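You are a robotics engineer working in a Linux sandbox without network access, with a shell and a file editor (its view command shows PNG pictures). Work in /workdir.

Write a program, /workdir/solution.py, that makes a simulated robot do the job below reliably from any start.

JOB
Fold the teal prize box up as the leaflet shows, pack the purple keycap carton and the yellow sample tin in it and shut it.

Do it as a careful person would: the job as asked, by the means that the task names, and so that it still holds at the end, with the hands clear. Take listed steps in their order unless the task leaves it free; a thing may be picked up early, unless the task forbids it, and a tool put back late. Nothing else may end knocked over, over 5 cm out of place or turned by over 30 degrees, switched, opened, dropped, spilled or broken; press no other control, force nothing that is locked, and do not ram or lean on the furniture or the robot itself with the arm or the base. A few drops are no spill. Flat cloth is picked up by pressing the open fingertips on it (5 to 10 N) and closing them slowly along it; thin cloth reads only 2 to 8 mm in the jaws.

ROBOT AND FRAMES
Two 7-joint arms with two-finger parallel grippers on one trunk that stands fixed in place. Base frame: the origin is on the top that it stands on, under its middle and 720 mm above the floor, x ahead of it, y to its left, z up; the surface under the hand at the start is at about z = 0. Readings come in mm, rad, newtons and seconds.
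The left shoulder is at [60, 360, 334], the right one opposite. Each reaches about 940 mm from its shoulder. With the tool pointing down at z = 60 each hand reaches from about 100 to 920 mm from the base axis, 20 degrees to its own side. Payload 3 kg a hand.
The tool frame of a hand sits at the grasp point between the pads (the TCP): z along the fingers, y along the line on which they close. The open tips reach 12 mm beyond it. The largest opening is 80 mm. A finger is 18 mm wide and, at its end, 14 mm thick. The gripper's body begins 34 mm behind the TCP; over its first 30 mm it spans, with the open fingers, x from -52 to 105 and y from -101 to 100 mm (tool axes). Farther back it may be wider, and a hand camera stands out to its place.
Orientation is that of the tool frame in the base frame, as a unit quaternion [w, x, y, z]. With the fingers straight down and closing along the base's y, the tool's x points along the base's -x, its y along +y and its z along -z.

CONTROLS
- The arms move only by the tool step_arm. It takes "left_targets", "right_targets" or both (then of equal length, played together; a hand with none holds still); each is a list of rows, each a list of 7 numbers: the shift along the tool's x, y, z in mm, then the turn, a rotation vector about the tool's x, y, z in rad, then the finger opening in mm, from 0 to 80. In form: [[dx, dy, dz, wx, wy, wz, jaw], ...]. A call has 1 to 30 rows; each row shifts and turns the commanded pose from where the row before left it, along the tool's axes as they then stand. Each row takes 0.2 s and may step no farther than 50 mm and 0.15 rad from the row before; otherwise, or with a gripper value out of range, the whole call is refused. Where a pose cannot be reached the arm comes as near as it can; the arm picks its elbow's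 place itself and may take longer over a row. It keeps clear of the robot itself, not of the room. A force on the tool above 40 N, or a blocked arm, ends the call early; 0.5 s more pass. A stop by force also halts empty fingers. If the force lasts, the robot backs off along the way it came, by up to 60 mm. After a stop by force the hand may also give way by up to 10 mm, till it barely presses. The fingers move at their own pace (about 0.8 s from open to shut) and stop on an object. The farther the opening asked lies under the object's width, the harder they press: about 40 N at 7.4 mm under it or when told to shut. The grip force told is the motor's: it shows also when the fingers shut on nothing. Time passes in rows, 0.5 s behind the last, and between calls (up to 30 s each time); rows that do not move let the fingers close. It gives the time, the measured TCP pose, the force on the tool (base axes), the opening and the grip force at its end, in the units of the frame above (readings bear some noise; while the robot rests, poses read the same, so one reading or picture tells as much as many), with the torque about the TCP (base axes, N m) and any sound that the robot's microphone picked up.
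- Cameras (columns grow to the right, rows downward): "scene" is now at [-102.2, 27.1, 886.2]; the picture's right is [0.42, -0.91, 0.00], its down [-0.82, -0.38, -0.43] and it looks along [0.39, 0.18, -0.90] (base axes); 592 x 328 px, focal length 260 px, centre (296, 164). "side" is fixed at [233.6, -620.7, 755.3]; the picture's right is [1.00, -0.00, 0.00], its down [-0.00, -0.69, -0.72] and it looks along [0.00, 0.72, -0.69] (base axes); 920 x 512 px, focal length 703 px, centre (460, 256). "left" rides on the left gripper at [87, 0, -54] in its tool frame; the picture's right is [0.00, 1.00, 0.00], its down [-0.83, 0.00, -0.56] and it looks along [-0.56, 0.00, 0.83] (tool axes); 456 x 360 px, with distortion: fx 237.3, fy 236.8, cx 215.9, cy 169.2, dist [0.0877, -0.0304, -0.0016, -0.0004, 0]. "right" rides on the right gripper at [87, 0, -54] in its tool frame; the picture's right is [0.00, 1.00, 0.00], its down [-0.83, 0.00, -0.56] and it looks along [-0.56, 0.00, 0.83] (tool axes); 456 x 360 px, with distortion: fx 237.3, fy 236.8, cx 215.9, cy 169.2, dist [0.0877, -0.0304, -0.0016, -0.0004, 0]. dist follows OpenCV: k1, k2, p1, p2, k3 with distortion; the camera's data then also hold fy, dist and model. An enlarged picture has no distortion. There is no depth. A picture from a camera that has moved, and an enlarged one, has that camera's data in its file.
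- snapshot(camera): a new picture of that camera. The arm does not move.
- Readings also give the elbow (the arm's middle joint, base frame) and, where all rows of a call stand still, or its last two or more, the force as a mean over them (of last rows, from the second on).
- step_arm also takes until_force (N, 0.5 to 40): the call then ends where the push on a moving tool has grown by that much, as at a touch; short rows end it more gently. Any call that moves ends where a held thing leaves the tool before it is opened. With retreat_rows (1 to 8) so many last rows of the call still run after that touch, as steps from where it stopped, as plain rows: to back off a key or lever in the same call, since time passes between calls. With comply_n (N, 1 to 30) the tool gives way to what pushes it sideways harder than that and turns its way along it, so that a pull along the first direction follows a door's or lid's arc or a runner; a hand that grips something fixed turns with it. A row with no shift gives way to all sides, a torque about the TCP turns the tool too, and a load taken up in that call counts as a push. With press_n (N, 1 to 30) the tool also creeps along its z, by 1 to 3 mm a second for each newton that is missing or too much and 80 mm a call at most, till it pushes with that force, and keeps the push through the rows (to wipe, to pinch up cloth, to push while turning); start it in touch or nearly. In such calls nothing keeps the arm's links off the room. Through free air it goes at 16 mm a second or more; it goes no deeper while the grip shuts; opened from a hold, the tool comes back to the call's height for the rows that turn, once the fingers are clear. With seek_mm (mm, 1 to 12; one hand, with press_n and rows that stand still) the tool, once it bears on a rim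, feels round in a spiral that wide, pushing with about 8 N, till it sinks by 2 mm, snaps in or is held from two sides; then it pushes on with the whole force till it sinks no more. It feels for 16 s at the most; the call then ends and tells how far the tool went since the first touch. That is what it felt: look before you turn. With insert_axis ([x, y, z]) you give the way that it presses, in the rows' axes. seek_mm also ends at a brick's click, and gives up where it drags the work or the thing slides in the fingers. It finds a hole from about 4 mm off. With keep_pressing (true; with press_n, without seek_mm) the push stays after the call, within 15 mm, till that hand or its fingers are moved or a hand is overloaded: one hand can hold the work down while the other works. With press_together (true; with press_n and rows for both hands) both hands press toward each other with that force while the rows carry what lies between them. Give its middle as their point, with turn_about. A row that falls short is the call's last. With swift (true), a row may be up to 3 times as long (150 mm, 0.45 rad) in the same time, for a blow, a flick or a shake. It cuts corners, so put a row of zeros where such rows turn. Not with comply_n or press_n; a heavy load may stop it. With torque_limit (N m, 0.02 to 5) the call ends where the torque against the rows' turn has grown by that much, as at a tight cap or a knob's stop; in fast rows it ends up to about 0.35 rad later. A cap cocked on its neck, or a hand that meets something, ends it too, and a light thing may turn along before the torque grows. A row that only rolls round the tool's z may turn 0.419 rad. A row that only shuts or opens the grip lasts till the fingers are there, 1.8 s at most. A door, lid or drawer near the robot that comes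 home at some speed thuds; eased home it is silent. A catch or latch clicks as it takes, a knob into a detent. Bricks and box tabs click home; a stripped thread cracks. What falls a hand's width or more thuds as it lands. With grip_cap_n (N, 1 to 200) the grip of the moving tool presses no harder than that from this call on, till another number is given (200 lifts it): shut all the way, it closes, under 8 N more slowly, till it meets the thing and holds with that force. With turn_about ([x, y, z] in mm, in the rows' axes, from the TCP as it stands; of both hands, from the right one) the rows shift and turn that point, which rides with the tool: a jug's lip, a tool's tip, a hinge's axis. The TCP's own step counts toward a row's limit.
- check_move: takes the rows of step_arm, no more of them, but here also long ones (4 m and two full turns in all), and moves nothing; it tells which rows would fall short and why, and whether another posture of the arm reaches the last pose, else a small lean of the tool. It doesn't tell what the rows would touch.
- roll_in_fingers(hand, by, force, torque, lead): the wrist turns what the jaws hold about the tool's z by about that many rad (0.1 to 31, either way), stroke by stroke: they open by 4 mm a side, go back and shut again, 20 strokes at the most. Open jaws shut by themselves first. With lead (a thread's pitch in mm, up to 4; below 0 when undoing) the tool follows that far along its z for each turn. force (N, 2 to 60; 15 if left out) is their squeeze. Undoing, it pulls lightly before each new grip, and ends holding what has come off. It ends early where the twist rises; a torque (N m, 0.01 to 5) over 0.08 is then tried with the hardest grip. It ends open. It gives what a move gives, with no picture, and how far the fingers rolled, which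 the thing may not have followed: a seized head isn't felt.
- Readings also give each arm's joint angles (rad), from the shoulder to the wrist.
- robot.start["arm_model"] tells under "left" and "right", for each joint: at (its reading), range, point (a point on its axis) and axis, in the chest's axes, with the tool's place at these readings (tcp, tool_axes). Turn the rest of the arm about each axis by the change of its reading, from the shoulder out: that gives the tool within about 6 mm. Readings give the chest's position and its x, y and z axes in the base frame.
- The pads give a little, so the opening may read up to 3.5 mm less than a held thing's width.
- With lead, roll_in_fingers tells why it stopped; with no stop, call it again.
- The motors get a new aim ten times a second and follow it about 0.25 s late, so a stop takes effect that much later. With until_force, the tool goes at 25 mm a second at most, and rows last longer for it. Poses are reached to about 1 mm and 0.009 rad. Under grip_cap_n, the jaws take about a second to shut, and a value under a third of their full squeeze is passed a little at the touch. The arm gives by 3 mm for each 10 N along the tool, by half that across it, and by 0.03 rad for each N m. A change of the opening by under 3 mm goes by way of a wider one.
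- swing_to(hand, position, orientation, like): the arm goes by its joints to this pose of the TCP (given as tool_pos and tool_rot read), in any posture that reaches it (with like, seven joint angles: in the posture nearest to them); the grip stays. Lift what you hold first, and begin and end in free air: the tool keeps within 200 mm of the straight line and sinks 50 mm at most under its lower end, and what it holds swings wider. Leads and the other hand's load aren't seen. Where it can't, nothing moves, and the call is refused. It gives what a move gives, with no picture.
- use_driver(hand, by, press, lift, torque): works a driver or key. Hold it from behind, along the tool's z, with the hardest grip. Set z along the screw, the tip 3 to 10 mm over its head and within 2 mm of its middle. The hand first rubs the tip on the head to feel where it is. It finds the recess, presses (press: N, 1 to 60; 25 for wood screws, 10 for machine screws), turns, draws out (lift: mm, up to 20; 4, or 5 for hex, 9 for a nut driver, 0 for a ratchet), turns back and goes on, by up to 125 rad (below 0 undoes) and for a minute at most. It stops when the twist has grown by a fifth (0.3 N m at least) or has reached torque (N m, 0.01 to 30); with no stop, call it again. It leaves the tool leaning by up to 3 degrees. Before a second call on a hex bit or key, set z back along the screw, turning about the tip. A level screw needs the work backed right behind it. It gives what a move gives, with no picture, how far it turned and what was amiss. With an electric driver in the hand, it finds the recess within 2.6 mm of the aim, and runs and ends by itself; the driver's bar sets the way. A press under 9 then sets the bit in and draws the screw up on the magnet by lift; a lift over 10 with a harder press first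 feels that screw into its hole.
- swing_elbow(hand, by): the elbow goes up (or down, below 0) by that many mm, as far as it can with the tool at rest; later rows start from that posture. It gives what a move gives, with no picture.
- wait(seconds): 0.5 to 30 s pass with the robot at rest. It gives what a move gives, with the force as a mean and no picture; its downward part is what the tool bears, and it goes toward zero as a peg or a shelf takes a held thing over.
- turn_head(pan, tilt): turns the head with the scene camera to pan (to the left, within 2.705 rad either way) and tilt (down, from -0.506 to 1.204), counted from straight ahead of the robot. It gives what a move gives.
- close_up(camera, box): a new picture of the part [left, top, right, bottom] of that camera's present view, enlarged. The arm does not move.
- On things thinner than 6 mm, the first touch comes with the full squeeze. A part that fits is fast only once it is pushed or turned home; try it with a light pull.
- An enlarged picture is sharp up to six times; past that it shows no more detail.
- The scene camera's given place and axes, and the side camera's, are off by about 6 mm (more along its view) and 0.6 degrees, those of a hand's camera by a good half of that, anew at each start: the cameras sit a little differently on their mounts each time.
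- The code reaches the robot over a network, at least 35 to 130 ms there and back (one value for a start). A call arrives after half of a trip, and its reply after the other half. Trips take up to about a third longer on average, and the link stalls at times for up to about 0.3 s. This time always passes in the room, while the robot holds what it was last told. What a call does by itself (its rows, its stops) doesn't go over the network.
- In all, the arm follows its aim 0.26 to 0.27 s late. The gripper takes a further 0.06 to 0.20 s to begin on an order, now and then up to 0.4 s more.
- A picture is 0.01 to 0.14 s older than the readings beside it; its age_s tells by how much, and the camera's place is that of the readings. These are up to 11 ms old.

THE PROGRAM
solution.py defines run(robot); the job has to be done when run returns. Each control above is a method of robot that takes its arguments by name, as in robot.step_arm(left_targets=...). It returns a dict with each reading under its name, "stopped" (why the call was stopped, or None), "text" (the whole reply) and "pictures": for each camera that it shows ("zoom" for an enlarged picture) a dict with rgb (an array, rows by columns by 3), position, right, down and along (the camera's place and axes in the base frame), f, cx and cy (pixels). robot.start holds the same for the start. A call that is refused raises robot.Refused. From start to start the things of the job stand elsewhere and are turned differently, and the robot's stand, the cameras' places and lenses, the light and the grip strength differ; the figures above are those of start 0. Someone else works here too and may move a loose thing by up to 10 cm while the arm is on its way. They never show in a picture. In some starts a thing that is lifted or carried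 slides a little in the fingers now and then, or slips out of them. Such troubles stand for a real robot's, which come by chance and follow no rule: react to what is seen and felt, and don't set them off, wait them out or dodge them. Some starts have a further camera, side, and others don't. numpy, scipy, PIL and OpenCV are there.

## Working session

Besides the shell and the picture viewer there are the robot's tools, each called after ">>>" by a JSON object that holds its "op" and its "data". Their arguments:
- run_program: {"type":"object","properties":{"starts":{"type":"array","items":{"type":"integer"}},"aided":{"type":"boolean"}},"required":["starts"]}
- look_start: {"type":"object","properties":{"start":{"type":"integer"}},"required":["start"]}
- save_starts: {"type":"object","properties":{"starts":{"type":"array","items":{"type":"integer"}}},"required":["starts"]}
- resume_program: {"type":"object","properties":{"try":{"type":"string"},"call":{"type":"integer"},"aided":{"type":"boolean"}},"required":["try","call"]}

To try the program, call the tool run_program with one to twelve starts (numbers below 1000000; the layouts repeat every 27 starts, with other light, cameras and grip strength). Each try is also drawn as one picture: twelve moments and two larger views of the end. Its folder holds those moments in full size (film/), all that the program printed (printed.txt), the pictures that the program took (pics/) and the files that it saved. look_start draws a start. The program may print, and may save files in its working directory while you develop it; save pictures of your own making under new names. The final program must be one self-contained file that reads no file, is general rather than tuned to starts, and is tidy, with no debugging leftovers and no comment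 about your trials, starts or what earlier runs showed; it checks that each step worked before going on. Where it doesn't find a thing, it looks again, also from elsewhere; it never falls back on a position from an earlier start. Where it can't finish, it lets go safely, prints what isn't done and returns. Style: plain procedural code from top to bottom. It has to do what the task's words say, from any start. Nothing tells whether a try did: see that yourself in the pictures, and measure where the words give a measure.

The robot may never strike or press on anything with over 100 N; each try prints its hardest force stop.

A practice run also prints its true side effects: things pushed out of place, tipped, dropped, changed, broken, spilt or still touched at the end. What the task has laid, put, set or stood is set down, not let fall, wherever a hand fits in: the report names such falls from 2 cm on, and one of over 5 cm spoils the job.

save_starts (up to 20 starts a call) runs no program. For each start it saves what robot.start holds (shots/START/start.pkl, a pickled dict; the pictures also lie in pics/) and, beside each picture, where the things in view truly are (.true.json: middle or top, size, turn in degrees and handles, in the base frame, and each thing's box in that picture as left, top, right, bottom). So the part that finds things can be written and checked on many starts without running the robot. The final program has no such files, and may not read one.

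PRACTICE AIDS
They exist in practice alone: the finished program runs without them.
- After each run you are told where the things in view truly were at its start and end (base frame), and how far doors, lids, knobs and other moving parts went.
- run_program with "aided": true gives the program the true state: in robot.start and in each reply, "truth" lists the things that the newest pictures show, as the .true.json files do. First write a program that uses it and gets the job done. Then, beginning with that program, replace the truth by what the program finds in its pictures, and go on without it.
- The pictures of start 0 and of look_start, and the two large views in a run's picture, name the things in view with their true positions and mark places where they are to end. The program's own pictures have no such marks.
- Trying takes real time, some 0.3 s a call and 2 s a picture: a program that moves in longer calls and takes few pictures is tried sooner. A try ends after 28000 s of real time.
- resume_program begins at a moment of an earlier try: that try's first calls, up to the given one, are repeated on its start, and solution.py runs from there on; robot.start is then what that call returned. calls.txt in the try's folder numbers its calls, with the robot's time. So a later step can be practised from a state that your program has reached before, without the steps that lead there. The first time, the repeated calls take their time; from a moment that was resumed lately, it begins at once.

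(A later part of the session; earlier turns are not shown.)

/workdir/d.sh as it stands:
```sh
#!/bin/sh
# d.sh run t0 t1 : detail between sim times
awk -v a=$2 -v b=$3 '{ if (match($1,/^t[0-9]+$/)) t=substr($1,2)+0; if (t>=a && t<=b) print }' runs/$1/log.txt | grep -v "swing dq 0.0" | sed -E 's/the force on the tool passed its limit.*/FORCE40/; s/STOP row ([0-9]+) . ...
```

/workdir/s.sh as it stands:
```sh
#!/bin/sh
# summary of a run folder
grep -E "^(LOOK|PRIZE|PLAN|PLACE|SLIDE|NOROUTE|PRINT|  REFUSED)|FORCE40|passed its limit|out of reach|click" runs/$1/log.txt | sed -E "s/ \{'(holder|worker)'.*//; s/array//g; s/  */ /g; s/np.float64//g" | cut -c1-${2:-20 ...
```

```bash
cd /workdir && ./s.sh 077_start62 220; ./d.sh 077_start62 105 140 200 | tail -32; grep -n -i "reach\|short\|stopped" runs/077_start62/full.txt | cut -c1-400 | tail
```

```text
PLACE [ 200. -140. 140.] score 15 effort 562 room 59 free 3026 good 26
SLIDE left [-99. 203. 3.] 6 [ 120. -180. -120.]
LOOK 1 hover pic 8 share 1.00 len 742 moved [-4.3 0.7 -0.4] err [-3. -0.3 -0.6] 
LOOK 2 park pic 9 share 0.98 len 1162 moved [-6.4 -9.1 -1.6] err [0.6 0.8 0.4] 
SLIDE left [-99. 203. 3.] 6 [ 120. -160. -170.]
LOOK 3 hover pic 10 share 1.00 len 630 moved [-3.3 -0.5 -0.2] err [-2.7 0.3 0.2] 
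 t135 l [-98.5 202.1 73.8] e [0. 0. 0.] F [-0. -0.1 0.3] j 76.1 ['left hand out of reach, approached as far as the arm can: row 3 (row 3: the arm would meet the other arm; short by 22.0 mm and 0.0']
PRINT sliding the box: the left hand was stopped or fell short
 t136 l [-98.4 202.2 75. ] e [0. 0. 0.] F [ 0.1 -0.4 0.1] j 76.1 ['left hand out of reach, approached as far as the arm can: row 1 (row 1: the arm would meet the other arm; short by 24.0 mm and 0.0']
 t137 l [-98.4 202.2 74.8] e [0. 0. 0.] F [ 0.5 0. -0.1] j 76.1 ['left hand out of reach, approached as far as the arm can: row 1 (row 1: the arm would meet the other arm; short by 30.0 mm and 0.0']
PRINT Not finished, since the left hand was stopped or fell short. Not done: left side, right side, left front ear, right front ear, left back ear, right back ear, front wall, inner wall, back wall, left lid wing, right 
 t138 l [-98.4 202.2 74.8] e [0. 0. 0.] F [0.2 0.9 0.1] j 76.1 ['left hand out of reach, approached as far as the arm can: row 1 (row 1: the arm would meet the other arm; short by 26.0 mm and 0.0']
 t138 l [-98.4 202.2 74.8] e [0. 0. 0.] F [ 0.4 -0.2 0.4] j 76.1 ['left hand out of reach, approached as far as the arm can: row 1 (row 1: the arm would meet the other arm; short by 30.0 mm and 0.0']
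PRINT The arms could not be put away, since the left hand was stopped or fell short.
 t113 l [-99.8 203.7 104.8] e [-0.8 0.7 -0.2] F [0.3 0.2 0.9] j 76.0 
LOOK 3 hover pic 10 share 1.00 len 630 moved [-3.3 -0.5 -0.2] err [-2.7 0.3 0.2] 
 t115 l [-100.5 202.4 39.7] e [-1.5 -0.6 0.5] F [ 0. -0.8 0.4] j 76.0 
 t116 l [-97.9 204.3 17.8] e [ 1.1 1.3 -1.4] F [0.6 0.8 0.5] j 76.0 
 t118 l [-98.1 204.6 15.3] e [0.9 1.6 0. ] F [ 0.8 0.4 -0.3] j 76.0 TOUCH 6
 t119 l [-98.1 204.8 15. ] e [0.9 1.8 0. ] F [-2.3 -0.3 14.6] j 76.5 
 t122 l [-73.3 217.3 15.3] e [0.4 2.3 0. ] F [-5.8 -2.3 15.4] j 75.5 
 t124 l [-67.1 218.3 15.4] e [-0.7 2.4 0. ] F [-4.1 -2.4 14.5] j 76.1 
 t126 l [-64.6 219.9 15.2] e [-2.3 2.7 0. ] F [-6.4 -1.1 15.6] j 76.1 
 t129 l [-64.9 220. 15.2] e [-2.6 2.9 0. ] F [-5.9 -2.2 15.1] j 76.0 
 t132 l [-65.1 219.9 14.9] e [-2.9 2.8 0. ] F [-4.9 -1.6 13.9] j 76.0 
 t133 l [-98.6 206. 15. ] e [0.4 3. 0. ] F [ 1.1 0.1 15. ] j 76.2 
 t135 l [-98.5 202.1 73.8] e [0. 0. 0.] F [-0. -0.1 0.3] j 76.1 ['left hand out of reach, approached as far as the arm can: row 3 (row 3: the arm would meet the other arm; short by 22.0 mm and 0.0']
PRINT sliding the box: the left hand was stopped or fell short
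 t136 l [-98.4 202.2 75. ] e [0. 0. 0.] F [ 0.1 -0.4 0.1] j 76.1 ['left hand out of reach, approached as far as the arm can: row 1 (row 1: the arm would meet the other arm; short by 24.0 mm and 0.0']
 t137 l [-98.4 202.2 74.8] e [0. 0. 0.] F [ 0.5 0. -0.1] j 76.1 ['left hand out of reach, approached as far as the arm can: row 1 (row 1: the arm would meet the other arm; short by 30.0 mm and 0.0']
PRINT Not finished, since the left hand was stopped or fell short. Not done: left side, right side, left front ear, right front ear, left back ear, right back ear, front wall, inner wall, back wall, l
 t138 l [-98.4 202.2 74.8] e [0. 0. 0.] F [0.2 0.9 0.1] j 76.1 ['left hand out of reach, approached as far as the arm can: row 1 (row 1: the arm would meet the other arm; short by 26.0 mm and 0.0']
 t138 l [-98.4 202.2 74.8] e [0. 0. 0.] F [ 0.4 -0.2 0.4] j 76.1 ['left hand out of reach, approached as far as the arm can: row 1 (row 1: the arm would meet the other arm; short by 30.0 mm and 0.0']
PRINT The arms could not be put away, since the left hand was stopped or fell short.
554:stopped in row 6 (left hand): the force on the tool changed by as much as was asked; the commanded pose now lies on the row's line, as far along as the tool got 
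1076:stopped in row 6 (left hand): the force on the tool changed by as much as was asked; the commanded pose now lies on the row's line, as far along as the tool got 
1243:left hand out of reach, approached as far as the arm can: row 3 (row 3: the arm would meet the other arm; short by 22.0 mm and 0.0 rad)
1266:left hand out of reach, approached as far as the arm can: row 1 (row 1: the arm would meet the other arm; short by 24.0 mm and 0.0 rad)
1289:left hand out of reach, approached as far as the arm can: row 1 (row 1: the arm would meet the other arm; short by 30.0 mm and 0.0 rad)
1312:left hand out of reach, approached as far as the arm can: row 1 (row 1: the arm would meet the other arm; short by 26.0 mm and 0.0 rad)
1335:left hand out of reach, approached as far as the arm can: row 1 (row 1: the arm would meet the other arm; short by 30.0 mm and 0.0 rad)
```

```bash
cd /workdir && ./s.sh 077_start66 200 | tail -32
```

```text
LOOK 9 hover pic 23 share 0.90 len 1302 moved [ 0.6 0. -0.7] err [ 0.3 -2.5 -0.3] 
LOOK 10 park pic 26 share 0.94 len 2842 moved [-1.2 1.2 0.1] err [-1.2 -1.3 0.1] {'LBE': (85, 85, 84.9)}
PLAN left front ear 14 t 326.8 [ 362.2 -137.7 0.1]
NOROUTE right [[-1.12, -0.3, -0.03, 2.2, -0.01, 1.25, -0.49], [0.3, 0.58, 0.63, 2.04, -0.53, 0.69, -1.87], [1.46, 0.6, -0.21, 1.87, -0.0, 0.65, -3.42]]
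NOROUTE left [[-1.12, -0.3, -0.02, 2.2, -0.01, 1.25, -0.49], [1.46, 0.6, -0.21, 1.87, -0.0, 0.65, -3.42], [0.3, 0.58, 0.63, 2.04, -0.53, 0.69, -1.87]]
NOROUTE left [[-1.15, -0.3, 0.0, 2.2, 0.0, 1.25, -0.5], [1.46, 0.6, -0.21, 1.87, -0.0, 0.65, -3.42], [0.3, 0.58, 0.63, 2.04, -0.53, 0.69, -1.87]]
NOROUTE right [[-1.15, -0.3, 0.0, 2.2, 0.0, 1.25, -0.5], [0.3, 0.58, 0.63, 2.04, -0.53, 0.69, -1.87], [1.46, 0.6, -0.21, 1.87, -0.0, 0.65, -3.42]]
PRINT left front ear: the arms have no free way
LOOK 11 park pic 29 share 0.90 len 1792 moved [-0.8 3.4 0.1] err [-1.6 1.7 0.2] {'LFE': (85, 85, -1.0)}
PLAN right front ear 11 t 352.9 [ 361.7 -135.5 0.1]
LOOK 12 hover pic 31 share 0.90 len 1218 moved [ 1.6 -5.1 -0.2] err [ 0.3 -4.6 -0.1] 
LOOK 13 park pic 34 share 0.81 len 2786 moved [ 0.8 -0.5 0.3] err [ 0.3 -2.6 0.3] {'RFE': (88, 88, 83.4)}
PLACE [ 340. -180. 20.] score 22 effort 85 room 31 free 2613 good 141
SLIDE left left side 3 [ 340. -180. 20.]
LOOK 14 hover pic 35 share 1.00 len 462 moved [ 1.9 1.3 -0.1] err [ 1.9 -1.1 0.2] 
LOOK 15 park pic 36 share 0.88 len 1792 moved [-1.6 4. 0.3] err [-1.4 1.8 0.3] 
PLAN right back ear 22 t 439.4 [ 338.1 -177.9 20.2]
LOOK 16 hover pic 38 share 0.89 len 1106 moved [ 1.2 -2.3 0.7] err [ 0.4 -1.9 0.9] 
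LOOK 17 park pic 41 share 0.91 len 2884 moved [-0.8 0. 0.2] err [-1. -0.8 0.7] {'RBE': (85, 85, 84.2)}
PLAN front wall 17 t 498.8 [ 338.6 -179. 20.7]
LOOK 18 hover pic 43 share 0.77 len 1162 moved [ 2.9 4.1 -1.1] err [ 2.1 3.4 -0.4] 
 t532 l [ 96.2 -8.6 131.3] e [0. 0. 0.] F [-0.5 3.9 3.2] j 2.9 STOP row 18 (left hand): the force on the tool passed its limit 
PRINT front wall: the left hand was stopped or fell short
LOOK 19 park pic 46 share 0.10 len 2954 moved [ 5.3 -0.8 0.8] err [-888.8 157.2 -83. ] {'FW': (12, 13, 0.9)}
LOOK 20 park pic 46 share 0.05 len 2646 moved [-26.1 30. 21.6] err [-861.5 191.7 -62.3] {'FW': (24, 25, 0.9)}
LOOK 21 park pic 47 share 0.00 len 3864 moved [0. 0. 0.] err [-888.4 163.6 -83.9] {'FW': (0, 0, 0.9)}
LOOK 22 park pic 47 share 0.00 len 1610 moved [-202.3 -101.6 79. ] err [-1011. 353.9 -4.9] {'FW': (0, 0, 0.9)}
LOOK 23 park pic 54 share 0.01 len 15246 moved [-13. 3.4 -3.2] err [-880.6 193.7 -88.1] {'FW': (0, 0, 0.8)}
LOOK 24 park pic 54 share 0.00 len 4382 moved [ 98.2 -211.7 -73. ] err [-1085. 63.8 -157.9] {'FW': (24, 24, 0.8)}
LOOK 25 park pic 63 share 0.01 len 28784 moved [-14.1 0.6 -3.3] err [-861.8 302.2 -94.2] {'FW': (0, 0, 0.2)}
LOOK 26 park pic 63 share 0.00 len 14322 moved [ 210. 93.4 -119. ] err [-772.4 76.7 150.1] {'FW': (24, 24, 0.2)}
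PRINT Not finished, since the box is not to be found. Not done: front wall, inner wall, back wall, left lid wing, right lid wing, lid flap, purple keycap carton, yellow sample tin, lid.
```

```bash
cd /workdir && ./d.sh 077_start66 498 560 220; python3 tmp/lk.py 077_start66 11; cp tmp/m.png tmp/m1.png;  python3 tmp/lk.py 077_start66 18; cp tmp/m.png tmp/m2.png; python3 tmp/lk.py 077_start66 19; cat > tmp/vs.py <<'E'
import cv2,numpy as np,sys
ims=[cv2.imread(p) for p in sys.argv[1:]]; w=max(x.shape[1] for x in ims)
cv2.imwrite('/workdir/tmp/m.png',np.vstack([np.pad(x,((0,0),(0,w-x.shape[1]),(0,0))) for x in ims]))
E
python3 tmp/vs.py tmp/m1.png tmp/m2.png tmp/m.png
```

```text
LOOK 17 park pic 41 share 0.91 len 2884 moved [-0.8 0. 0.2] err [-1. -0.8 0.7] {'RBE': (85, 85, 84.2)}
PLAN front wall 17 t 498.8 [ 338.6 -179. 20.7] {'holder': ('right', ([ 0., -118., 3.]), ([0. , 0.8, 0.5]), ([ 0. , 0.5, -0.8])), 'worker': ('left', ([ 0., -130., 0.]), ([ 0. , 0.8, -0.6]), ([ 0. , -0.6, -0.8]))}
 t510 r swing dq 0.24 e [-0.3 0.3 -0.1] 
 t515 r [ 0. -124.3 105.1] e [0. 0.1 0.1] F [0.7 0.4 0. ] j 10.4 
 t516 l [ 90.2 48.4 105.4] e [0.7 0.4 0.4] F [ 0. 0.6 -0.5] j 44.5 
LOOK 18 hover pic 43 share 0.77 len 1162 moved [ 2.9 4.1 -1.1] err [ 2.1 3.4 -0.4] 
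 t518 r [ -0.5 -125. 42.5] e [-0.5 -0.5 0.6] F [0.7 0.2 0.1] j 10.4 
 t519 r [ -0. -124.8 22.5] e [-0. -0.3 0.6] F [ 0.3 -0.2 0. ] j 10.4 
 t521 r [ 0.1 -124.8 18.2] e [ 0.1 -0.3 0. ] F [ 0.4 -0.1 0.7] j 10.4 TOUCH 7
 t523 r [ 0.3 -124.8 17.6] e [ 0.3 -0.3 0. ] F [-2.9 3. 26.5] j 10.4 
 t524 l [89.8 63. 66. ] e [0.3 0.2 0.1] F [ 1. -0.4 0.3] j 44.5 
 t525 l [90.5 47.9 48. ] e [ 1. -0.1 1. ] F [-0.4 -0.1 1. ] j 44.5 
 t528 l [89.6 47.7 47.6] e [ 0.1 -0.3 0.6] F [-3. -0.5 0. ] j 2.4 
 > pinched LBE=85 LFE=-1 LS=80 RBE=84 RFE=83 RS=90 WT=1 @[[339, -178, 2], 20, 0] 
 t532 l [ 96.2 -8.6 131.3] e [0. 0. 0.] F [-0.5 3.9 3.2] j 2.9 STOP row 18 FORCE40
PRINT front wall: the left hand was stopped or fell short
 t534 r [ 1.3 -131.6 21.6] e [ 0.2 -0.9 1.3] F [ 0.7 -1.4 2.9] j 44.1 
 t535 r [ 1.1 -129.8 103.6] e [ 0. 0.9 -1.4] F [ 1. 0.3 -0.7] j 44.2 
 t546 l swing dq 0.11 e [ 0.5 -0.7 -0.2] 
LOOK 19 park pic 46 share 0.10 len 2954 moved [ 5.3 -0.8 0.8] err [-888.8 157.2 -83. ] {'FW': (12, 13, 0.9)}
LOOK 20 park pic 46 share 0.05 len 2646 moved [-26.1 30. 21.6] err [-861.5 191.7 -62.3] {'FW': (24, 25, 0.9)}
LOOK 21 park pic 47 share 0.00 len 3864 moved [0. 0. 0.] err [-888.4 163.6 -83.9] {'FW': (0, 0, 0.9)}
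LOOK 22 park pic 47 share 0.00 len 1610 moved [-202.3 -101.6 79. ] err [-1011. 353.9 -4.9] {'FW': (0, 0, 0.9)}
{'LF': 0.1, 'RLW': 0.0, 'RBE': -0.5, 'L': 0.0, 'BW': -0.0, 'RS': 81.9, 'LLW': 0.0, 'LBE': 84.9, 'LS': 76.0, 'RFE': -0.5, 'FW': 0.0, 'LFE': -1.0, 'WT': -0.1, 'IW': 0.1} 
 {'RS': 84, 'LS': 81, 'LBE': 85} {'left front ear': 85}
{'LF': 0.1, 'RLW': 0.2, 'RBE': 84.2, 'L': 0.0, 'BW': 0.0, 'RS': 77.6, 'LLW': 0.3, 'LBE': 84.8, 'LS': 80.5, 'RFE': 83.1, 'FW': -0.0, 'LFE': -0.9, 'WT': -0.3, 'IW': 0.3} 
 {'RS': 84, 'LS': 81, 'LBE': 85, 'LFE': 85, 'RFE': 88, 'RBE': 85} None
{'LF': 0.1, 'RLW': 0.2, 'RBE': 84.2, 'L': -0.7, 'BW': -1.7, 'RS': 46.6, 'LLW': 0.3, 'LBE': 84.7, 'LS': 79.6, 'RFE': 82.7, 'FW': 0.9, 'LFE': -0.9, 'WT': 11.0, 'IW': 1.0} 
 {'RS': 84, 'LS': 81, 'LBE': 85, 'LFE': 85, 'RFE': 88, 'RBE': 85} {'front wall': np.float64(12.0)}
```

View /workdir/tmp/m.png

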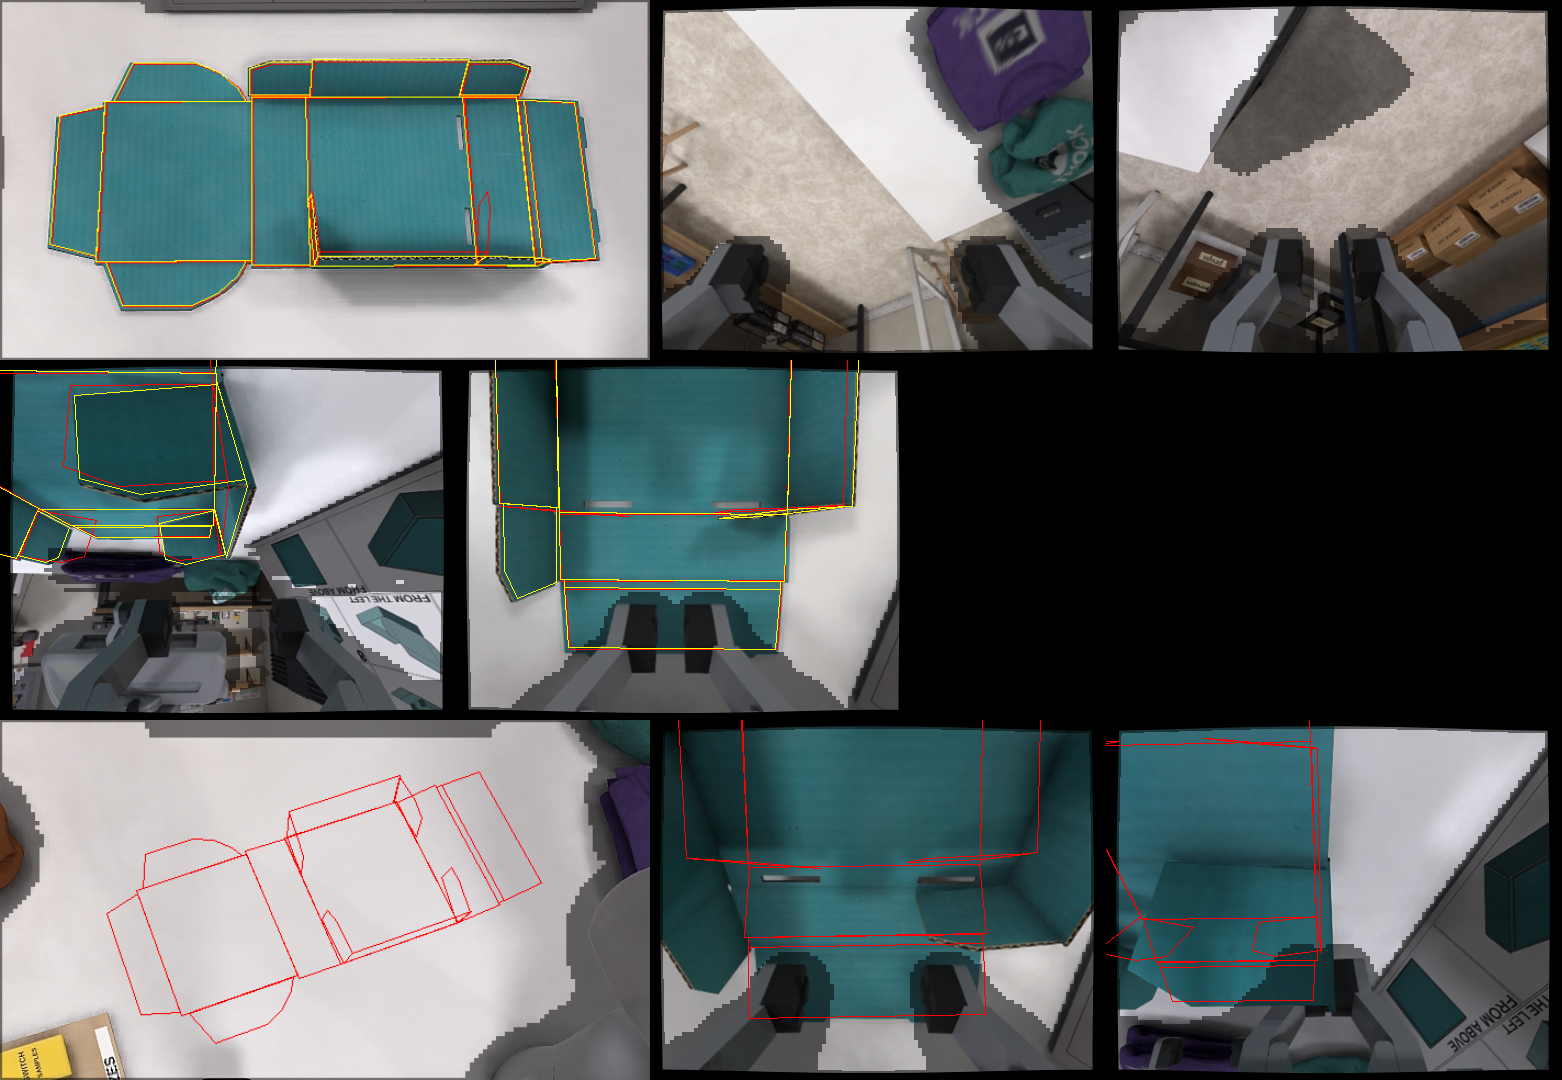

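```bash
cd /workdir && ./s.sh 077_start64 190 | tail -42 | head -30; grep -n "^PLAN inner" runs/077_start64/log.txt | cut -c1-330
```

```text
PLAN front wall 18 t 665.4 [ 300.8 -262.8 40.1]
LOOK 27 hover pic 51 share 0.96 len 1106 moved [-0.6 1.2 0.1] err [-0.1 3.6 0.2] 
LOOK 28 park pic 54 share 0.93 len 2702 moved [ 0.5 -1.1 0.3] err [-0.7 1.8 0.5] {'FW': (23, 23, 20.4)}
PLACE [ 320. -240. 20.] score 20 effort 81 room 65 free 2291 good 23
SLIDE left right side 3 [ 320. -240. 20.]
LOOK 29 hover pic 55 share 0.98 len 616 moved [0.7 0.9 0.1] err [-0.2 3.1 0.5] 
LOOK 30 park pic 56 share 0.94 len 1750 moved [-0.1 -2.1 -0.1] err [-0.3 0.1 -0.1] 
PLAN inner wall 19 t 756.1 [ 320.4 -241.3 19.9]
LOOK 31 hover pic 58 share 0.98 len 644 moved [-1.7 -1.2 -0.1] err [-2. -0.3 -0.2] 
 t807 r [ 59.8 -68.3 26.5] e [0. 0. 0.] F [-1.5 1.8 -1.9] j 37.4 ["right hand out of reach, approached as far as the arm can: row 1 (row 1: the arm can't take that pose from this posture; sh
PRINT inner wall: the right hand was stopped or fell short
LOOK 32 park pic 61 share 0.96 len 2856 moved [ 5.2 -2.4 0.1] err [-0.3 0.5 0. ] {'FW': (42, 43, 50.7), 'WT': (50, 49, 18.9), 'IW': (40, 41, 69.9), 'LS': (84, 84, 81.3), 'RS': (84, 85, 80.7)
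PLAN inner wall 19 t 824.7 [ 323.5 -242.4 20. ]
LOOK 33 hover pic 63 share 0.97 len 896 moved [2.6 4.5 0.1] err [0.5 5.9 0.1] 
 t860 r [ 60.2 -71.7 66.3] e [0. 0. 0.] F [-0.5 -1. 0.7] j 76.8 STOP row 26 (right hand): the force on the tool passed its limit 
PRINT inner wall: the right hand was stopped or fell short
LOOK 34 park pic 66 share 0.97 len 3038 moved [ 0.7 -3.8 0.1] err [0.2 0.7 0.2] {'FW': (42, 43, 51.2), 'WT': (50, 50, 18.5), 'IW': (40, 41, 70.0), 'LS': (84, 84, 81.3), 'RS': (84, 85, 80.7),
PLACE [ 320. -120. 70.] score 22 effort 222 room 27 free 3346 good 142
SLIDE left right side 7 [ 320. -120. 70.]
LOOK 35 hover pic 67 share 0.88 len 588 moved [0.7 0.1 0.1] err [0.7 2.2 0.2] 
LOOK 36 park pic 68 share 0.98 len 1820 moved [ 0. -3.4 0.2] err [-0.4 0.7 0.2] 
PLAN inner wall 22 t 917.5 [ 322.1 -120.7 70.2]
 REFUSED swing right [-1.48, 1.13, 1.73, 2.65, -1.22, 1.26, -3.22] [1.026, 0.164, -0.023, 2.571, -0.003, 0.408, -2.48] it found no way there; nothing moved
LOOK 37 hover pic 70 share 0.97 len 854 moved [ 0.1 2.8 -0.1] err [-0.3 4.7 0.1] 
 t982 r [-58.9 -71.4 22.6] e [0. 0. 0.] F [-2.6 -3.1 2.7] j 32.7 STOP row 12 (right hand): the force on the tool passed its limit 
PRINT inner wall: the right hand was stopped or fell short
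LOOK 38 park pic 73 share 0.96 len 2842 moved [ 1.9 0.9 -0.3] err [-0.6 1.3 -0.2] {'FW': (42, 43, 51.1), 'WT': (50, 49, 16.2), 'IW': (40, 40, 64.4), 'LS': (84, 86, 81.2), 'RS': (84, 84, 80.8
PLAN inner wall 19 t 1003.2 [ 320.6 -118.9 69.9]
LOOK 39 hover pic 75 share 0.94 len 728 moved [-1.2 4.9 -0.8] err [-2.5 5.9 -0.8] 
 t1043 r [-59.4 -66.8 26.9] e [0. 0. 0.] F [-2. -1.4 0.9] j 44.0 STOP row 3 (right hand): the force on the tool passed its limit 
421:PLAN inner wall 19 t 756.1 [ 320.4 -241.3   19.9] {'holder': ('left', array([0., 0., 0.]), array([ 0. ,  0.9, -0.5]), array([ 0. , -0.5, -0.9])), 'worker': ('right', array([ 45., -55.,   0.]), array([-1.,  0.,  0.]), array([ 0.,  0., -1.]))}
462:PLAN inner wall 19 t 824.7 [ 323.5 -242.4   20. ] {'holder': ('left', array([0., 0., 0.]), array([ 0. , -0.9,  0.5]), array([ 0. , -0.5, -0.9])), 'worker': ('right', array([ 45., -55.,   0.]), array([1., 0., 0.]), array([ 0.,  0., -1.]))}
512:PLAN inner wall 22 t 917.5 [ 322.1 -120.7   70.2] {'holder': ('left', array([0., 0., 0.]), array([ 0., -1.,  0.]), array([ 0.,  0., -1.])), 'worker': ('right', array([-45., -55.,  -0.]), array([1., 0., 0.]), array([ 0.,  0., -1.]))}
569:PLAN inner wall 19 t 1003.2 [ 320.6 -118.9   69.9] {'holder': ('left', array([0., 0., 0.]), array([0., 1., 0.]), array([ 0.,  0., -1.])), 'worker': ('right', array([-45., -55.,  -0.]), array([1., 0., 0.]), array([ 0.,  0., -1.]))}
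626:PLAN inner wall 29 t 1107.5 [ 342.  -200.8   30.4] {'holder': ('left', array([0., 0., 0.]), array([ 0. , -1. ,  0.3]), array([ 0. , -0.3, -1. ])), 'worker': ('right', array([ 45., -55.,   0.]), array([-1.,  0.,  0.]), array([ 0.,  0., -1.]))}
```

```bash
cd /workdir && ./s.sh 077_start67 170 | tail -32; echo; for s in 58 60; do grep -B7 -A8 "did not get to its place" runs/077_start$s/log.txt | cut -c1-260; done
```

```text
PLAN lid flap 22 t 1023.5 [ 359.9 -298.6 10.1]
LOOK 37 hover pic 76 share 0.98 len 700 moved [ 1.9 -0.3 0.2] err [ 1.7 -0.9 0.3] 
LOOK 38 park pic 79 share 0.94 len 2940 moved [ 0.1 -1. 0.2] err [ 0.1 -0.6 0.5] {'LF': (60, 60, 58.3)}
PLACE [ 360. -160. 70.] score 22 effort 260 room 35 free 2185 good 104
SLIDE right front wall 8 [ 360. -160. 70.]
LOOK 39 hover pic 80 share 1.00 len 728 moved [ 1.4 1.4 -0.5] err [ 1.4 1.2 -0.2] 
LOOK 40 park pic 81 share 0.99 len 2422 moved [-0.6 -1.7 0.2] err [ 0. -0.4 0.2] 
PLAN purple keycap carton 22 t 1121.8 [ 360.9 -160.7 70.1]
PRIZE 41 purple keycap carton score 0.51 err [ 4.3 8.1 -0.2]
PRINT purple keycap carton: the purple keycap carton has been moved
LOOK 42 park pic 84 share 0.97 len 2506 moved [-0.3 -2.1 0. ] err [-0.1 -1.9 0.1] 
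PLAN purple keycap carton 21 t 1147.2 [ 362.1 -161.4 70.1]
PRIZE 43 purple keycap carton score 0.47 err [ 2.9 7.7 -0.2]
PRINT purple keycap carton: the fingers are not beside the purple keycap carton
LOOK 44 park pic 87 share 0.98 len 2436 moved [-0. 0.1 0. ] err [-0.1 -1. 0.1] 
PLAN purple keycap carton 11 t 1169.7 [ 362. -161.4 70.1]
PRIZE 45 purple keycap carton score 0.49 err [-0.2 9.1 -0.2]
PRINT purple keycap carton: the fingers are not beside the purple keycap carton
LOOK 46 park pic 90 share 0.98 len 2506 moved [0.1 0. 0. ] err [ 0.1 -1.1 0.2] 
PLACE [ 340. -140. 80.] score 26 effort 47 room 49 free 2126 good 154
SLIDE left left side 3 [ 340. -140. 80.]
LOOK 47 hover pic 91 share 0.96 len 784 moved [ 2.4 -3.3 0.1] err [ 2.4 -4.4 0.3] 
LOOK 48 park pic 92 share 0.96 len 2366 moved [-0.2 3.1 -0. ] err [-0.8 1. -0. ] 
PLAN purple keycap carton 22 t 1224.6 [ 338. -139.8 80. ]
PRIZE 49 purple keycap carton score 0.49 err [ 0.3 7.7 -0.2]
PRINT purple keycap carton: the fingers are not beside the purple keycap carton
LOOK 50 park pic 95 share 0.96 len 2576 moved [ 0.1 0.1 -0. ] err [-0.7 0. -0. ] 
PLAN purple keycap carton 18 t 1244.8 [ 337.9 -139.7 80. ]
PRIZE 51 purple keycap carton score 0.48 err [ 2. 9. -0.2]
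PRINT purple keycap carton: the fingers are not beside the purple keycap carton
LOOK 52 park pic 98 share 0.94 len 2450 moved [-0. 0.1 -0. ] err [-0.7 0. -0.1] 
PRINT Not finished, since a step would not work. Not done: purple keycap carton, yellow sample tin, lid.

  t1225 r [-248.1  -87.5   25.1] e [ 1.5 -1.  -0.2] F [ 0.1 -0.1 -0.1] j 48.6  
    > gripped BW=24 FW=90 IW=91 LBE=84 LFE=90 LLW=96 LS=90 L=-1 LF=58 RBE=84 RFE=90 RLW=95 RS=90 WT=88 @[[178, -81, 2], -90, 0] 
  t1226 r [-249.4  -87.2   87.5] e [ 0.2 -0.7  0.3] F [ 0.  -0.4 -0.7] j 48.6  
  t1227 l swing dq 0.03 e [-0.3 -0.2  0.1] 
  t1229 r swing dq 0.03 e [ 0.2 -0.7  0.2] 
  t1231 r swing dq 0.01 e [-0.5 -0.5  0.6] 
  t1232 r swing dq 0.95 e [111.4 139.9  29.2] stopped (right hand): the held thing left the tool; the commanded pose is now the measured one
PRINT purple keycap carton: the right arm did not get to its place
  t1233 l swing dq 0.03 e [ 0.4 -0.6 -0.5] 
  t1236 r swing dq 0.02 e [-0.  -0.3  0.2] 
  t1238 r swing dq 0.04 e [-0.5 -0.5 -0.1] 
LOOK 50 park pic 86 share 0.88 len 2674 moved [ 0.3  0.7 -0.4] err [-0.4  4.1 -0.4] 
PLAN purple keycap carton 23 t 1237.9 [181.8 -80.5 -90.3] {'worker': ('left', array([0., 0., 0.]), array([0., 1., 0.]), array([ 0.,  0., -1.]))}
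  t1241 r swing dq 0.04 e [ 0.3 -0.5 -0.1] 
  t1244 l swing dq 0.03 e [ 0.4 -0.4  0.2] 
  t1246 l swing dq 0.12 e [-0.2 -0.3 -0.1] 
  t1150 l [267.4  54.   24.5] e [-0.2  0.4 -0.9] F [-0.5  0.5  0.1] j 70.4  
  t1151 l [267.6  53.9  24.4] e [-0.1  0.3 -1. ] F [-0.3  0.4  0.5] j 47.3  
    > gripped BW=15 FW=90 IW=90 LBE=83 LFE=90 LLW=95 LS=90 L=-1 LF=57 RBE=85 RFE=90 RLW=95 RS=90 WT=89 @[[198, 23, 2], -20, 0] 
  t1153 l [269.3  56.8  86.8] e [ 1.7  3.2 -0.4] F [ 0.1 -0.4  0.1] j 47.3  
  t1154 r swing dq 0.02 e [-0.3  0.3 -0.5] 
  t1155 l swing dq 0.00 e [ 0.1  0.2 -0.5] 
  t1158 l swing dq 0.08 e [ 7.7 -0.4  0.5] stopped (left hand): the held thing left the tool; the commanded pose is now the measured one
PRINT yellow sample tin: the left arm did not get to its place
  t1159 r swing dq 0.02 e [-0.3  0.3 -0.5] 
  t1161 l swing dq 0.01 e [-0.   0.8  0.5] 
  t1164 l swing dq 0.04 e [-0.3  0.   0.4] 
LOOK 47 park pic 91 share 0.96 len 2072 moved [-1.1  1.  -0.2] err [-2.2  0.9 -0.4] 
PLAN yellow sample tin 21 t 1163.8 [196.5  24.1 -20.3] {'worker': ('left', array([0., 0., 0.]), array([0., 1., 0.]), array([ 0.,  0., -1.]))}
  t1167 r swing dq 0.02 e [-0.4  0.3 -0.5] 
  t1169 l swing dq 0.09 e [ 0.4 -0.1 -0.3] 
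  t1172 l swing dq 0.01 e [-0.2  0.  -0.1] 
```

```bash
cd /workdir && ./d.sh 077_start64 780 870 200; ./d.sh 077_start64 955 990 200;  ./d.sh 077_start64 1025 1050 200
```

```text
 t786 r [ 60.8 -96.4 103.7] e [ 0.8 -1. 0.9] F [ 1.1 -5.3 0.4] j 56.8 
 t792 r [ 62.1 -69.6 53.4] e [2.1 2.2 9.9] F [-1.4 4. 29.2] j 59.1 
 t795 r [ 60.8 -77.3 29. ] e [0.8 1.2 4.8] F [-0.9 3.3 11.6] j 58.8 
 > rolled FW=89 IW=110 LBE=84 LFE=90 LS=90 RBE=82 RFE=90 RS=85 WT=38 @[[322, -244, 1], 20, 0] 
 t796 r [ 61.1 -56.7 26.9] e [ 1.1 -1.2 2.7] F [-0.8 -5.7 3.8] j 46.3 
 t798 r [ 60.6 -63.2 26.7] e [0.6 1.3 2.5] F [-3. 4.8 5.4] j 40.2 
 t800 r [ 59.8 -67.5 26.5] e [-0.2 3. 2.3] F [-5. 11.5 4.3] j 38.6 
 > pinched FW=89 IW=115 LBE=84 LFE=90 LS=89 RBE=82 RFE=89 RS=85 WT=27 @[[324, -248, 2], 19, 0] 
 t801 r [ 59.8 -68.5 26.6] e [-0.2 4. 2.4] F [-6.9 14.1 6.6] j 38.3 
 > light FW=89 IW=117 LBE=84 LFE=90 LS=89 RBE=82 RFE=89 RS=85 WT=26 @[[324, -249, 2], 19, 0] 
 t804 r [ 60. -69. 26.4] e [-0. 3.5 0. ] F [-11.7 13.7 25.9] j 37.7 
 > pressed FW=89 IW=117 LBE=84 LFE=90 LS=89 RBE=82 RFE=89 RS=86 WT=26 @[[324, -249, 1], 19, 0] 
 t806 r [ 59.8 -68.4 26.5] e [-0.2 4.1 0.1] F [-0.6 1.8 0.2] j 37.4 
 t807 r [ 59.8 -68.3 26.5] e [0. 0. 0.] F [-1.5 1.8 -1.9] j 37.4 ["right hand out of reach, approached as far as the arm can: row 1 (row 1: the arm can't take that pose from this posture; short by "]
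PRINT inner wall: the right hand was stopped or fell short
 t808 r [ 59.8 -68.2 26.8] e [0. 0.1 0.3] F [0.9 2. 0.7] j 44.7 
 t810 r [ 61. -71.4 104.5] e [ 1.2 -3.1 -0.5] F [-0.4 0.7 -0.8] j 44.3 
 t812 l [-89.2 55.4 33.8] e [ -1.8 4.6 -10.8] F [0.1 0.1 0.1] j 43.6 
 t813 l [-89.5 54. 91.7] e [ -2. 3.2 -13.3] F [0.2 1. 0.3] j 43.6 
 t814 l [-87.7 50.6 106.2] e [-0.2 -0.2 1.2] F [-0.5 0.9 0.2] j 43.6 
 t820 l swing dq 0.24 e [-0.1 0.3 -0. ] 
LOOK 32 park pic 61 share 0.96 len 2856 moved [ 5.2 -2.4 0.1] err [-0.3 0.5 0. ] {'FW': (42, 43, 50.7), 'WT': (50, 49, 18.9), 'IW': (40, 41, 69.9), 'LS': (84, 84, 81.3), 'RS': (84, 85, 80.7), 'LFE': (
PLAN inner wall 19 t 824.7 [ 323.5 -242.4 20. ] {'holder': ('left', ([0., 0., 0.]), ([ 0. , -0.9, 0.5]), ([ 0. , -0.5, -0.9])), 'worker': ('right', ([ 45., -55., 0.]), ([1., 0., 0.]), ([ 0., 0., -1.])
 t835 l swing dq 0.14 e [-0.7 0.2 -0.4] 
 t843 l [-89.1 54.5 104.7] e [ 0.4 0.5 -0.3] F [-0.1 -0.1 0.3] j 43.6 
 t844 r [ 59.1 -153.9 134.5] e [-0.9 -0.1 -0.2] F [-1.3 -0.4 -0.2] j 58.4 
LOOK 33 hover pic 63 share 0.97 len 896 moved [2.6 4.5 0.1] err [0.5 5.9 0.1] 
 t846 l [-89.8 66.4 64.4] e [-0.3 0.4 -1.4] F [ 0.8 1.1 -0.6] j 43.6 
 t847 l [-89.2 54.5 44.7] e [ 0.3 0.5 -0.3] F [-0.7 -0.2 0.5] j 43.6 
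 t849 l [-89.2 54.5 45. ] e [0.3 0.5 0. ] F [ 0.8 0.1 -0.2] j 2.7 
 > pinched FW=50 IW=70 LBE=71 LFE=87 LLW=1 LS=90 RBE=82 RFE=83 RS=80 WT=19 @[[326, -243, 2], 20, 0] 
 t851 l [-89.3 53.9 45. ] e [ 0.2 -0.1 0. ] F [ 1.2 6.6 18.8] j 2.6 
 t852 r [ 59. -153.9 109.9] e [-1. -0.1 0.2] F [ 1. -0.7 0. ] j 58.4 
 t853 r [ 58.9 -153.8 89.9] e [-1.1 -0. 0.2] F [-0.5 0.7 0. ] j 58.4 
 t854 r [ 59.1 -146.2 84.7] e [-0.9 0.3 -0.2] F [ 0.5 -0.8 0.4] j 58.4 
 t860 r [ 60.2 -71.7 66.3] e [0. 0. 0.] F [-0.5 -1. 0.7] j 76.8 STOP row 26 FORCE40
PRINT inner wall: the right hand was stopped or fell short
 t862 r [ 61.6 -70.7 115.5] e [1.4 1. 0.5] F [-0.4 -0.1 -0.3] j 58.3 
 t863 l [-89.6 53.1 44.7] e [-0.3 -0.3 -0.3] F [-0.4 -0.6 1.3] j 44.3 
 t864 l [-89.7 54.3 114.8] e [-0.4 0.9 -0.2] F [-0.1 -1.2 -0.8] j 44.3 
 t956 r [-60.5 -60.7 27.3] e [-0.5 -5.2 3.1] F [ -4.8 -12.1 9.7] j 48.8 
 t957 r [-60.3 -69.2 26.5] e [-0.3 -4.7 2.3] F [-6.2 -8.4 7.7] j 37.4 
 t959 r [-59.8 -71.8 26.1] e [ 0.2 -1.3 1.9] F [-4.2 -1.5 6.1] j 36.2 
 > pinched FW=72 IW=96 LBE=71 LFE=86 LLW=1 LS=83 RBE=82 RFE=89 RS=91 WT=12 @[[323, -121, 2], 70, 0] 
 t960 r [-60. -73. 26.] e [-0. -0.5 1.8] F [-2.4 0.2 7.1] j 35.8 
 > light FW=71 IW=97 LBE=71 LFE=86 LLW=1 LS=83 RBE=82 RFE=89 RS=91 WT=12 @[[324, -121, 2], 70, 0] 
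 t963 r [-59.8 -73.8 24.6] e [ 0.2 -1.3 0. ] F [-5.4 -2.8 27.1] j 35.1 
 > pressed FW=70 IW=96 LBE=71 LFE=86 LLW=1 LS=84 RBE=82 RFE=89 RS=90 WT=16 @[[324, -121, 1], 70, 0] 
 t965 r [-59.9 -74.5 24.8] e [ 0.1 -2. 0.2] F [ 0. -1.3 0. ] j 34.9 
 t969 r [-59.9 -74.1 23.6] e [ 0.1 -10.1 0. ] F [ -4.6 -20.8 26.1] j 34.0 
 > smoothed FW=68 IW=97 LBE=71 LFE=87 LLW=1 LS=86 RBE=82 RFE=89 RS=91 WT=17 @[[323, -121, 1], 69, 0] 
 t970 r [-63.4 -70.1 27.8] e [-3.4 -6.1 -9.8] F [-5.5 -9.8 -3.5] j 33.5 
 > done BW=1 FW=67 IW=102 LBE=71 LFE=87 LLW=1 LS=86 RBE=82 RFE=89 RS=92 WT=12 @[[320, -122, 4], 68, 1] 
 t972 r [-61.8 -67.3 25.4] e [-1.8 -2.8 1.2] F [-14. -16. 2.1] j 33.4 
 t974 r [-59.7 -69.8 25.5] e [0.3 0.7 1.3] F [-11.2 -11.8 -0.3] j 33.3 
 > pinched FW=67 IW=103 LBE=71 LFE=87 LLW=1 LS=86 RBE=82 RFE=89 RS=92 WT=11 @[[320, -118, 2], 69, 1] 
 t975 r [-59.2 -71. 25.5] e [0.8 1.5 1.3] F [-8.9 -8.3 -0.9] j 33.3 
 > light FW=67 IW=103 LBE=71 LFE=87 LLW=1 LS=86 RBE=82 RFE=89 RS=92 WT=11 @[[320, -118, 2], 69, 1] 
 t978 r [-58.7 -72. 23.1] e [1.3 0.5 0. ] F [-16.2 -9.1 29.6] j 33.1 
 > pressed FW=66 IW=100 LBE=71 LFE=87 LLW=1 LS=87 RBE=82 RFE=89 RS=92 WT=16 @[[321, -118, 1], 69, 0] 
 t979 r [-58.6 -72.2 22.9] e [ 1.4 0.3 -0.2] F [-15. -12.3 26. ] j 32.7 
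 t982 r [-58.9 -71.4 22.6] e [0. 0. 0.] F [-2.6 -3.1 2.7] j 32.7 STOP row 12 FORCE40
PRINT inner wall: the right hand was stopped or fell short
 t985 r [-58.8 -71.6 22.9] e [ 0.1 -0.2 0.3] F [0.2 0.1 1.3] j 43.8 
 t986 r [-59.6 -70.5 114.1] e [-0.7 0.9 -0.9] F [ 0.1 0.6 -0.9] j 43.8 
 t988 l [91.9 56.9 44. ] e [-0.1 -0.8 0.1] F [0.7 0. 0.6] j 43.8 
 t989 l [ 90.9 56.6 114.8] e [-1.1 -1. -0.2] F [-0.2 0.5 0.4] j 43.8 
 t1025 l [90.4 53.8 44.6] e [ 0.9 -0.2 -0.4] F [0.3 0.4 0. ] j 43.8 
 t1028 l [90.4 53.8 44.8] e [ 0.9 -0.2 -0.2] F [-0.4 0.6 1. ] j 2.8 
 > pinched FW=50 IW=64 LBE=71 LFE=83 LLW=1 LS=81 RBE=82 RFE=87 RLW=1 RS=90 WT=16 @[[321, -119, 2], 69, 0] 
 t1030 l [89.9 53.6 44.6] e [ 0.4 -0.4 0. ] F [ 2.6 4.8 20.3] j 2.8 
 t1031 r [ -60.3 -154.1 109.8] e [-0.3 -0.3 0.1] F [-0.6 -0. -0.1] j 57.6 
 t1033 r [ -60.2 -154.3 90.3] e [-0.2 -0.5 0.6] F [ 0.4 -0.5 0.3] j 57.6 
 t1034 r [ -60.1 -146.7 85.2] e [-0.1 -0.2 0.3] F [ 0.4 0.5 -0.7] j 57.6 
 t1040 r [-59.6 -75.9 40.7] e [ 0.4 -0.2 0.7] F [0.4 0.4 0. ] j 57.6 
 t1042 r [-59.8 -76.4 31.6] e [0.2 2.1 7.4] F [-7.5 6.6 23.9] j 57.6 
 > rolled FW=60 IW=89 LBE=71 LFE=84 LLW=1 LS=81 RBE=82 RFE=88 RLW=1 RS=90 WT=19 @[[322, -120, 1], 69, 0] 
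 t1043 r [-59.4 -66.8 26.9] e [0. 0. 0.] F [-2. -1.4 0.9] j 44.0 STOP row 3 FORCE40
PRINT inner wall: the right hand was stopped or fell short
 t1044 r [-60.3 -67.6 114. ] e [-0.9 -0.9 -1. ] F [-0.8 0.7 0.3] j 44.0 
 t1046 l [89.8 53.2 44.6] e [-0.4 -0.5 -0.2] F [-0.1 -0.8 -0.5] j 43.6 
 t1048 l [ 90.5 51.9 112.9] e [ 0.3 -1.8 -2.1] F [-0.3 -0. -0.5] j 43.6 
```

```bash
cd /workdir && ./d.sh 077_start58 1238 1300 200 | head -60; grep -n "left the tool" runs/077_start*/full.txt | cut -c1-200; grep -n -A24 "t: 1232" runs/077_start58/full.txt | grep -v "^.*left_" | head -30
```

```text
LOOK 50 park pic 86 share 0.88 len 2674 moved [ 0.3 0.7 -0.4] err [-0.4 4.1 -0.4] 
PLAN purple keycap carton 23 t 1237.9 [181.8 -80.5 -90.3] {'worker': ('left', ([0., 0., 0.]), ([0., 1., 0.]), ([ 0., 0., -1.]))}
 t1246 l swing dq 0.12 e [-0.2 -0.3 -0.1] 
 t1247 l [-189.6 140.7 87. ] e [-0.2 0.1 -0.2] F [-0.3 -0.1 0.4] j 69.4 
PRIZE 51 purple keycap carton score 0.62 err [ -0.2 0.2 -180. ]
 t1248 l [-189.6 137.5 45.4] e [-0.7 0.6 0.2] F [ 0.5 0.9 -0.3] j 69.4 
 t1250 l [-189.5 137.3 25.2] e [-0.6 0.4 0. ] F [-0.8 0.1 -0.2] j 69.4 
 t1254 l [-188.6 136.9 12.4] e [0. 0. 0.] F [-0.4 0.3 0.7] j 69.4 STOP row 19 FORCE40
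 t1255 l [-189. 136.7 18.7] e [-0.4 -0.2 0.3] F [ 0.2 0.2 -0.5] j 69.4 
 t1256 l [-189. 136.7 18.6] e [-0.4 -0.2 0.2] F [0.1 0.3 0. ] j 48.8 
 > gripped BW=24 FW=90 IW=91 LBE=84 LFE=90 LLW=96 LS=90 L=-1 LF=58 RBE=84 RFE=90 RLW=95 RS=90 WT=88 @[[178, -81, 2], -90, 0] 
 t1258 l [-188. 136. 87.9] e [ 0.8 -0.8 0.7] F [ 0. -0.5 -0.1] j 48.8 
 t1264 l [-31.3 13.7 125.6] e [ 0.7 -0.3 -0.6] F [-0.7 -0.8 -0.7] j 48.8 
LOOK 52 hover pic 88 share 1.00 len 392 moved [ 0.4 -5.2 0.4] err [-0.1 -1.4 0.1] 
 t1264 l [-33.1 13.8 90.5] e [-1.1 -0.2 -0.7] F [-0.3 -1. 0. ] j 48.8 
 t1266 l [-32.3 13.4 47.2] e [-0.3 -0.6 0. ] F [-0.8 -0.9 -0.3] j 48.8 
 t1273 l [-32. 13.7 22.6] e [ 0. -0.3 -0.6] F [-0.4 0.4 -0.8] j 48.8 
 t1274 l [-31.9 14. 21.9] e [ 0.1 -0. 0. ] F [ 1.1 -0.7 0.4] j 48.8 TOUCH 4
 > set down 0.7 BW=24 FW=90 IW=91 LBE=84 LFE=90 LLW=96 LS=90 L=-1 LF=58 RBE=84 RFE=90 RLW=95 RS=90 WT=88 @[[178, -81, 2], -90, 0] 
 t1276 l [-31.9 14. 21.9] e [ 0.1 -0. 0. ] F [0.4 0.1 0.5] j 56.5 
 t1277 l [-31.4 11.7 126.4] e [ 0.6 -2.3 0.2] F [-0.6 -0.2 0. ] j 56.5 
 t1278 l [-32.2 14.7 126.4] e [-0.2 0.7 0.2] F [-0.1 -0.3 -0.4] j 56.5 
LOOK 53 park pic 90 share 0.85 len 2520 moved [-0. 0.6 -0.3] err [-0.4 3.1 -0.5] 
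PLACE [180. -40. -90.] score 21 effort 41 room 30 free 3361 good 257
SLIDE left left side 2 [180. -40. -90.]
 t1294 l swing dq 0.41 e [-0.6 0.2 -0.6] 
 t1295 l [-89.6 -0.2 104.4] e [-0.1 -0.2 -0.6] F [ 1.1 -0.6 -0.4] j 40.4 
LOOK 54 hover pic 91 share 0.96 len 658 moved [ 3.2 -1. 2.3] err [2.7 1.8 1.9] 
 t1296 l [-89.9 -0.1 68.6] e [-0.4 -0.1 -0.9] F [-0.2 0.9 -0.2] j 40.4 
 t1298 l [-89.7 0. 45.3] e [-0.2 0. -0.2] F [ 0.6 -0.4 -0.6] j 40.4 
 t1300 l [-89.7 0. 45.3] e [-0.2 0. -0.2] F [ 0.4 -1. 0.4] j 3.0 
 > pinched BW=24 FW=90 IW=91 LBE=84 LFE=90 LLW=96 LS=90 L=-1 LF=58 RBE=84 RFE=90 RLW=95 RS=90 WT=88 @[[179, -82, 2], -90, 0] 
runs/077_start58/full.txt:12449:stopped (right hand): the held thing left the tool; the commanded pose is now the measured one 
runs/077_start60/full.txt:11597:stopped (left hand): the held thing left the tool; the commanded pose is now the measured one 
12429:t: 1232.2
12438-right_tool_pos: [306.8, 91.5, 155.4]
12439-right_tool_rot: [-0.045, 0.939, -0.334, 0.064]
12440-right_contact_force: [-0.7, 1.1, -0.7]
12441-right_wrist_torque: [-0.01, 0.0, 0.0]
12442-right_opening: 0.2
12443-right_grip_force: 19.0
12444-right_joint angles: [0.548, 0.187, 0.515, 2.407, -0.433, 0.499, -1.031]
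12445-right_elbow: [150.6, -258.6, 630.8]
12446-chest position: [-0.0, -0.3, 334.0]
12447-chest axes: [[1.0, -0.0001, 0.0], [0.0001, 1.0, 0.0], [0.0, 0.0, 1.0]]
12448-head pan, tilt: [0.002, 1.199]
12449-stopped (right hand): the held thing left the tool; the commanded pose is now the measured one 
12450-
12451-t: 1233.3
```

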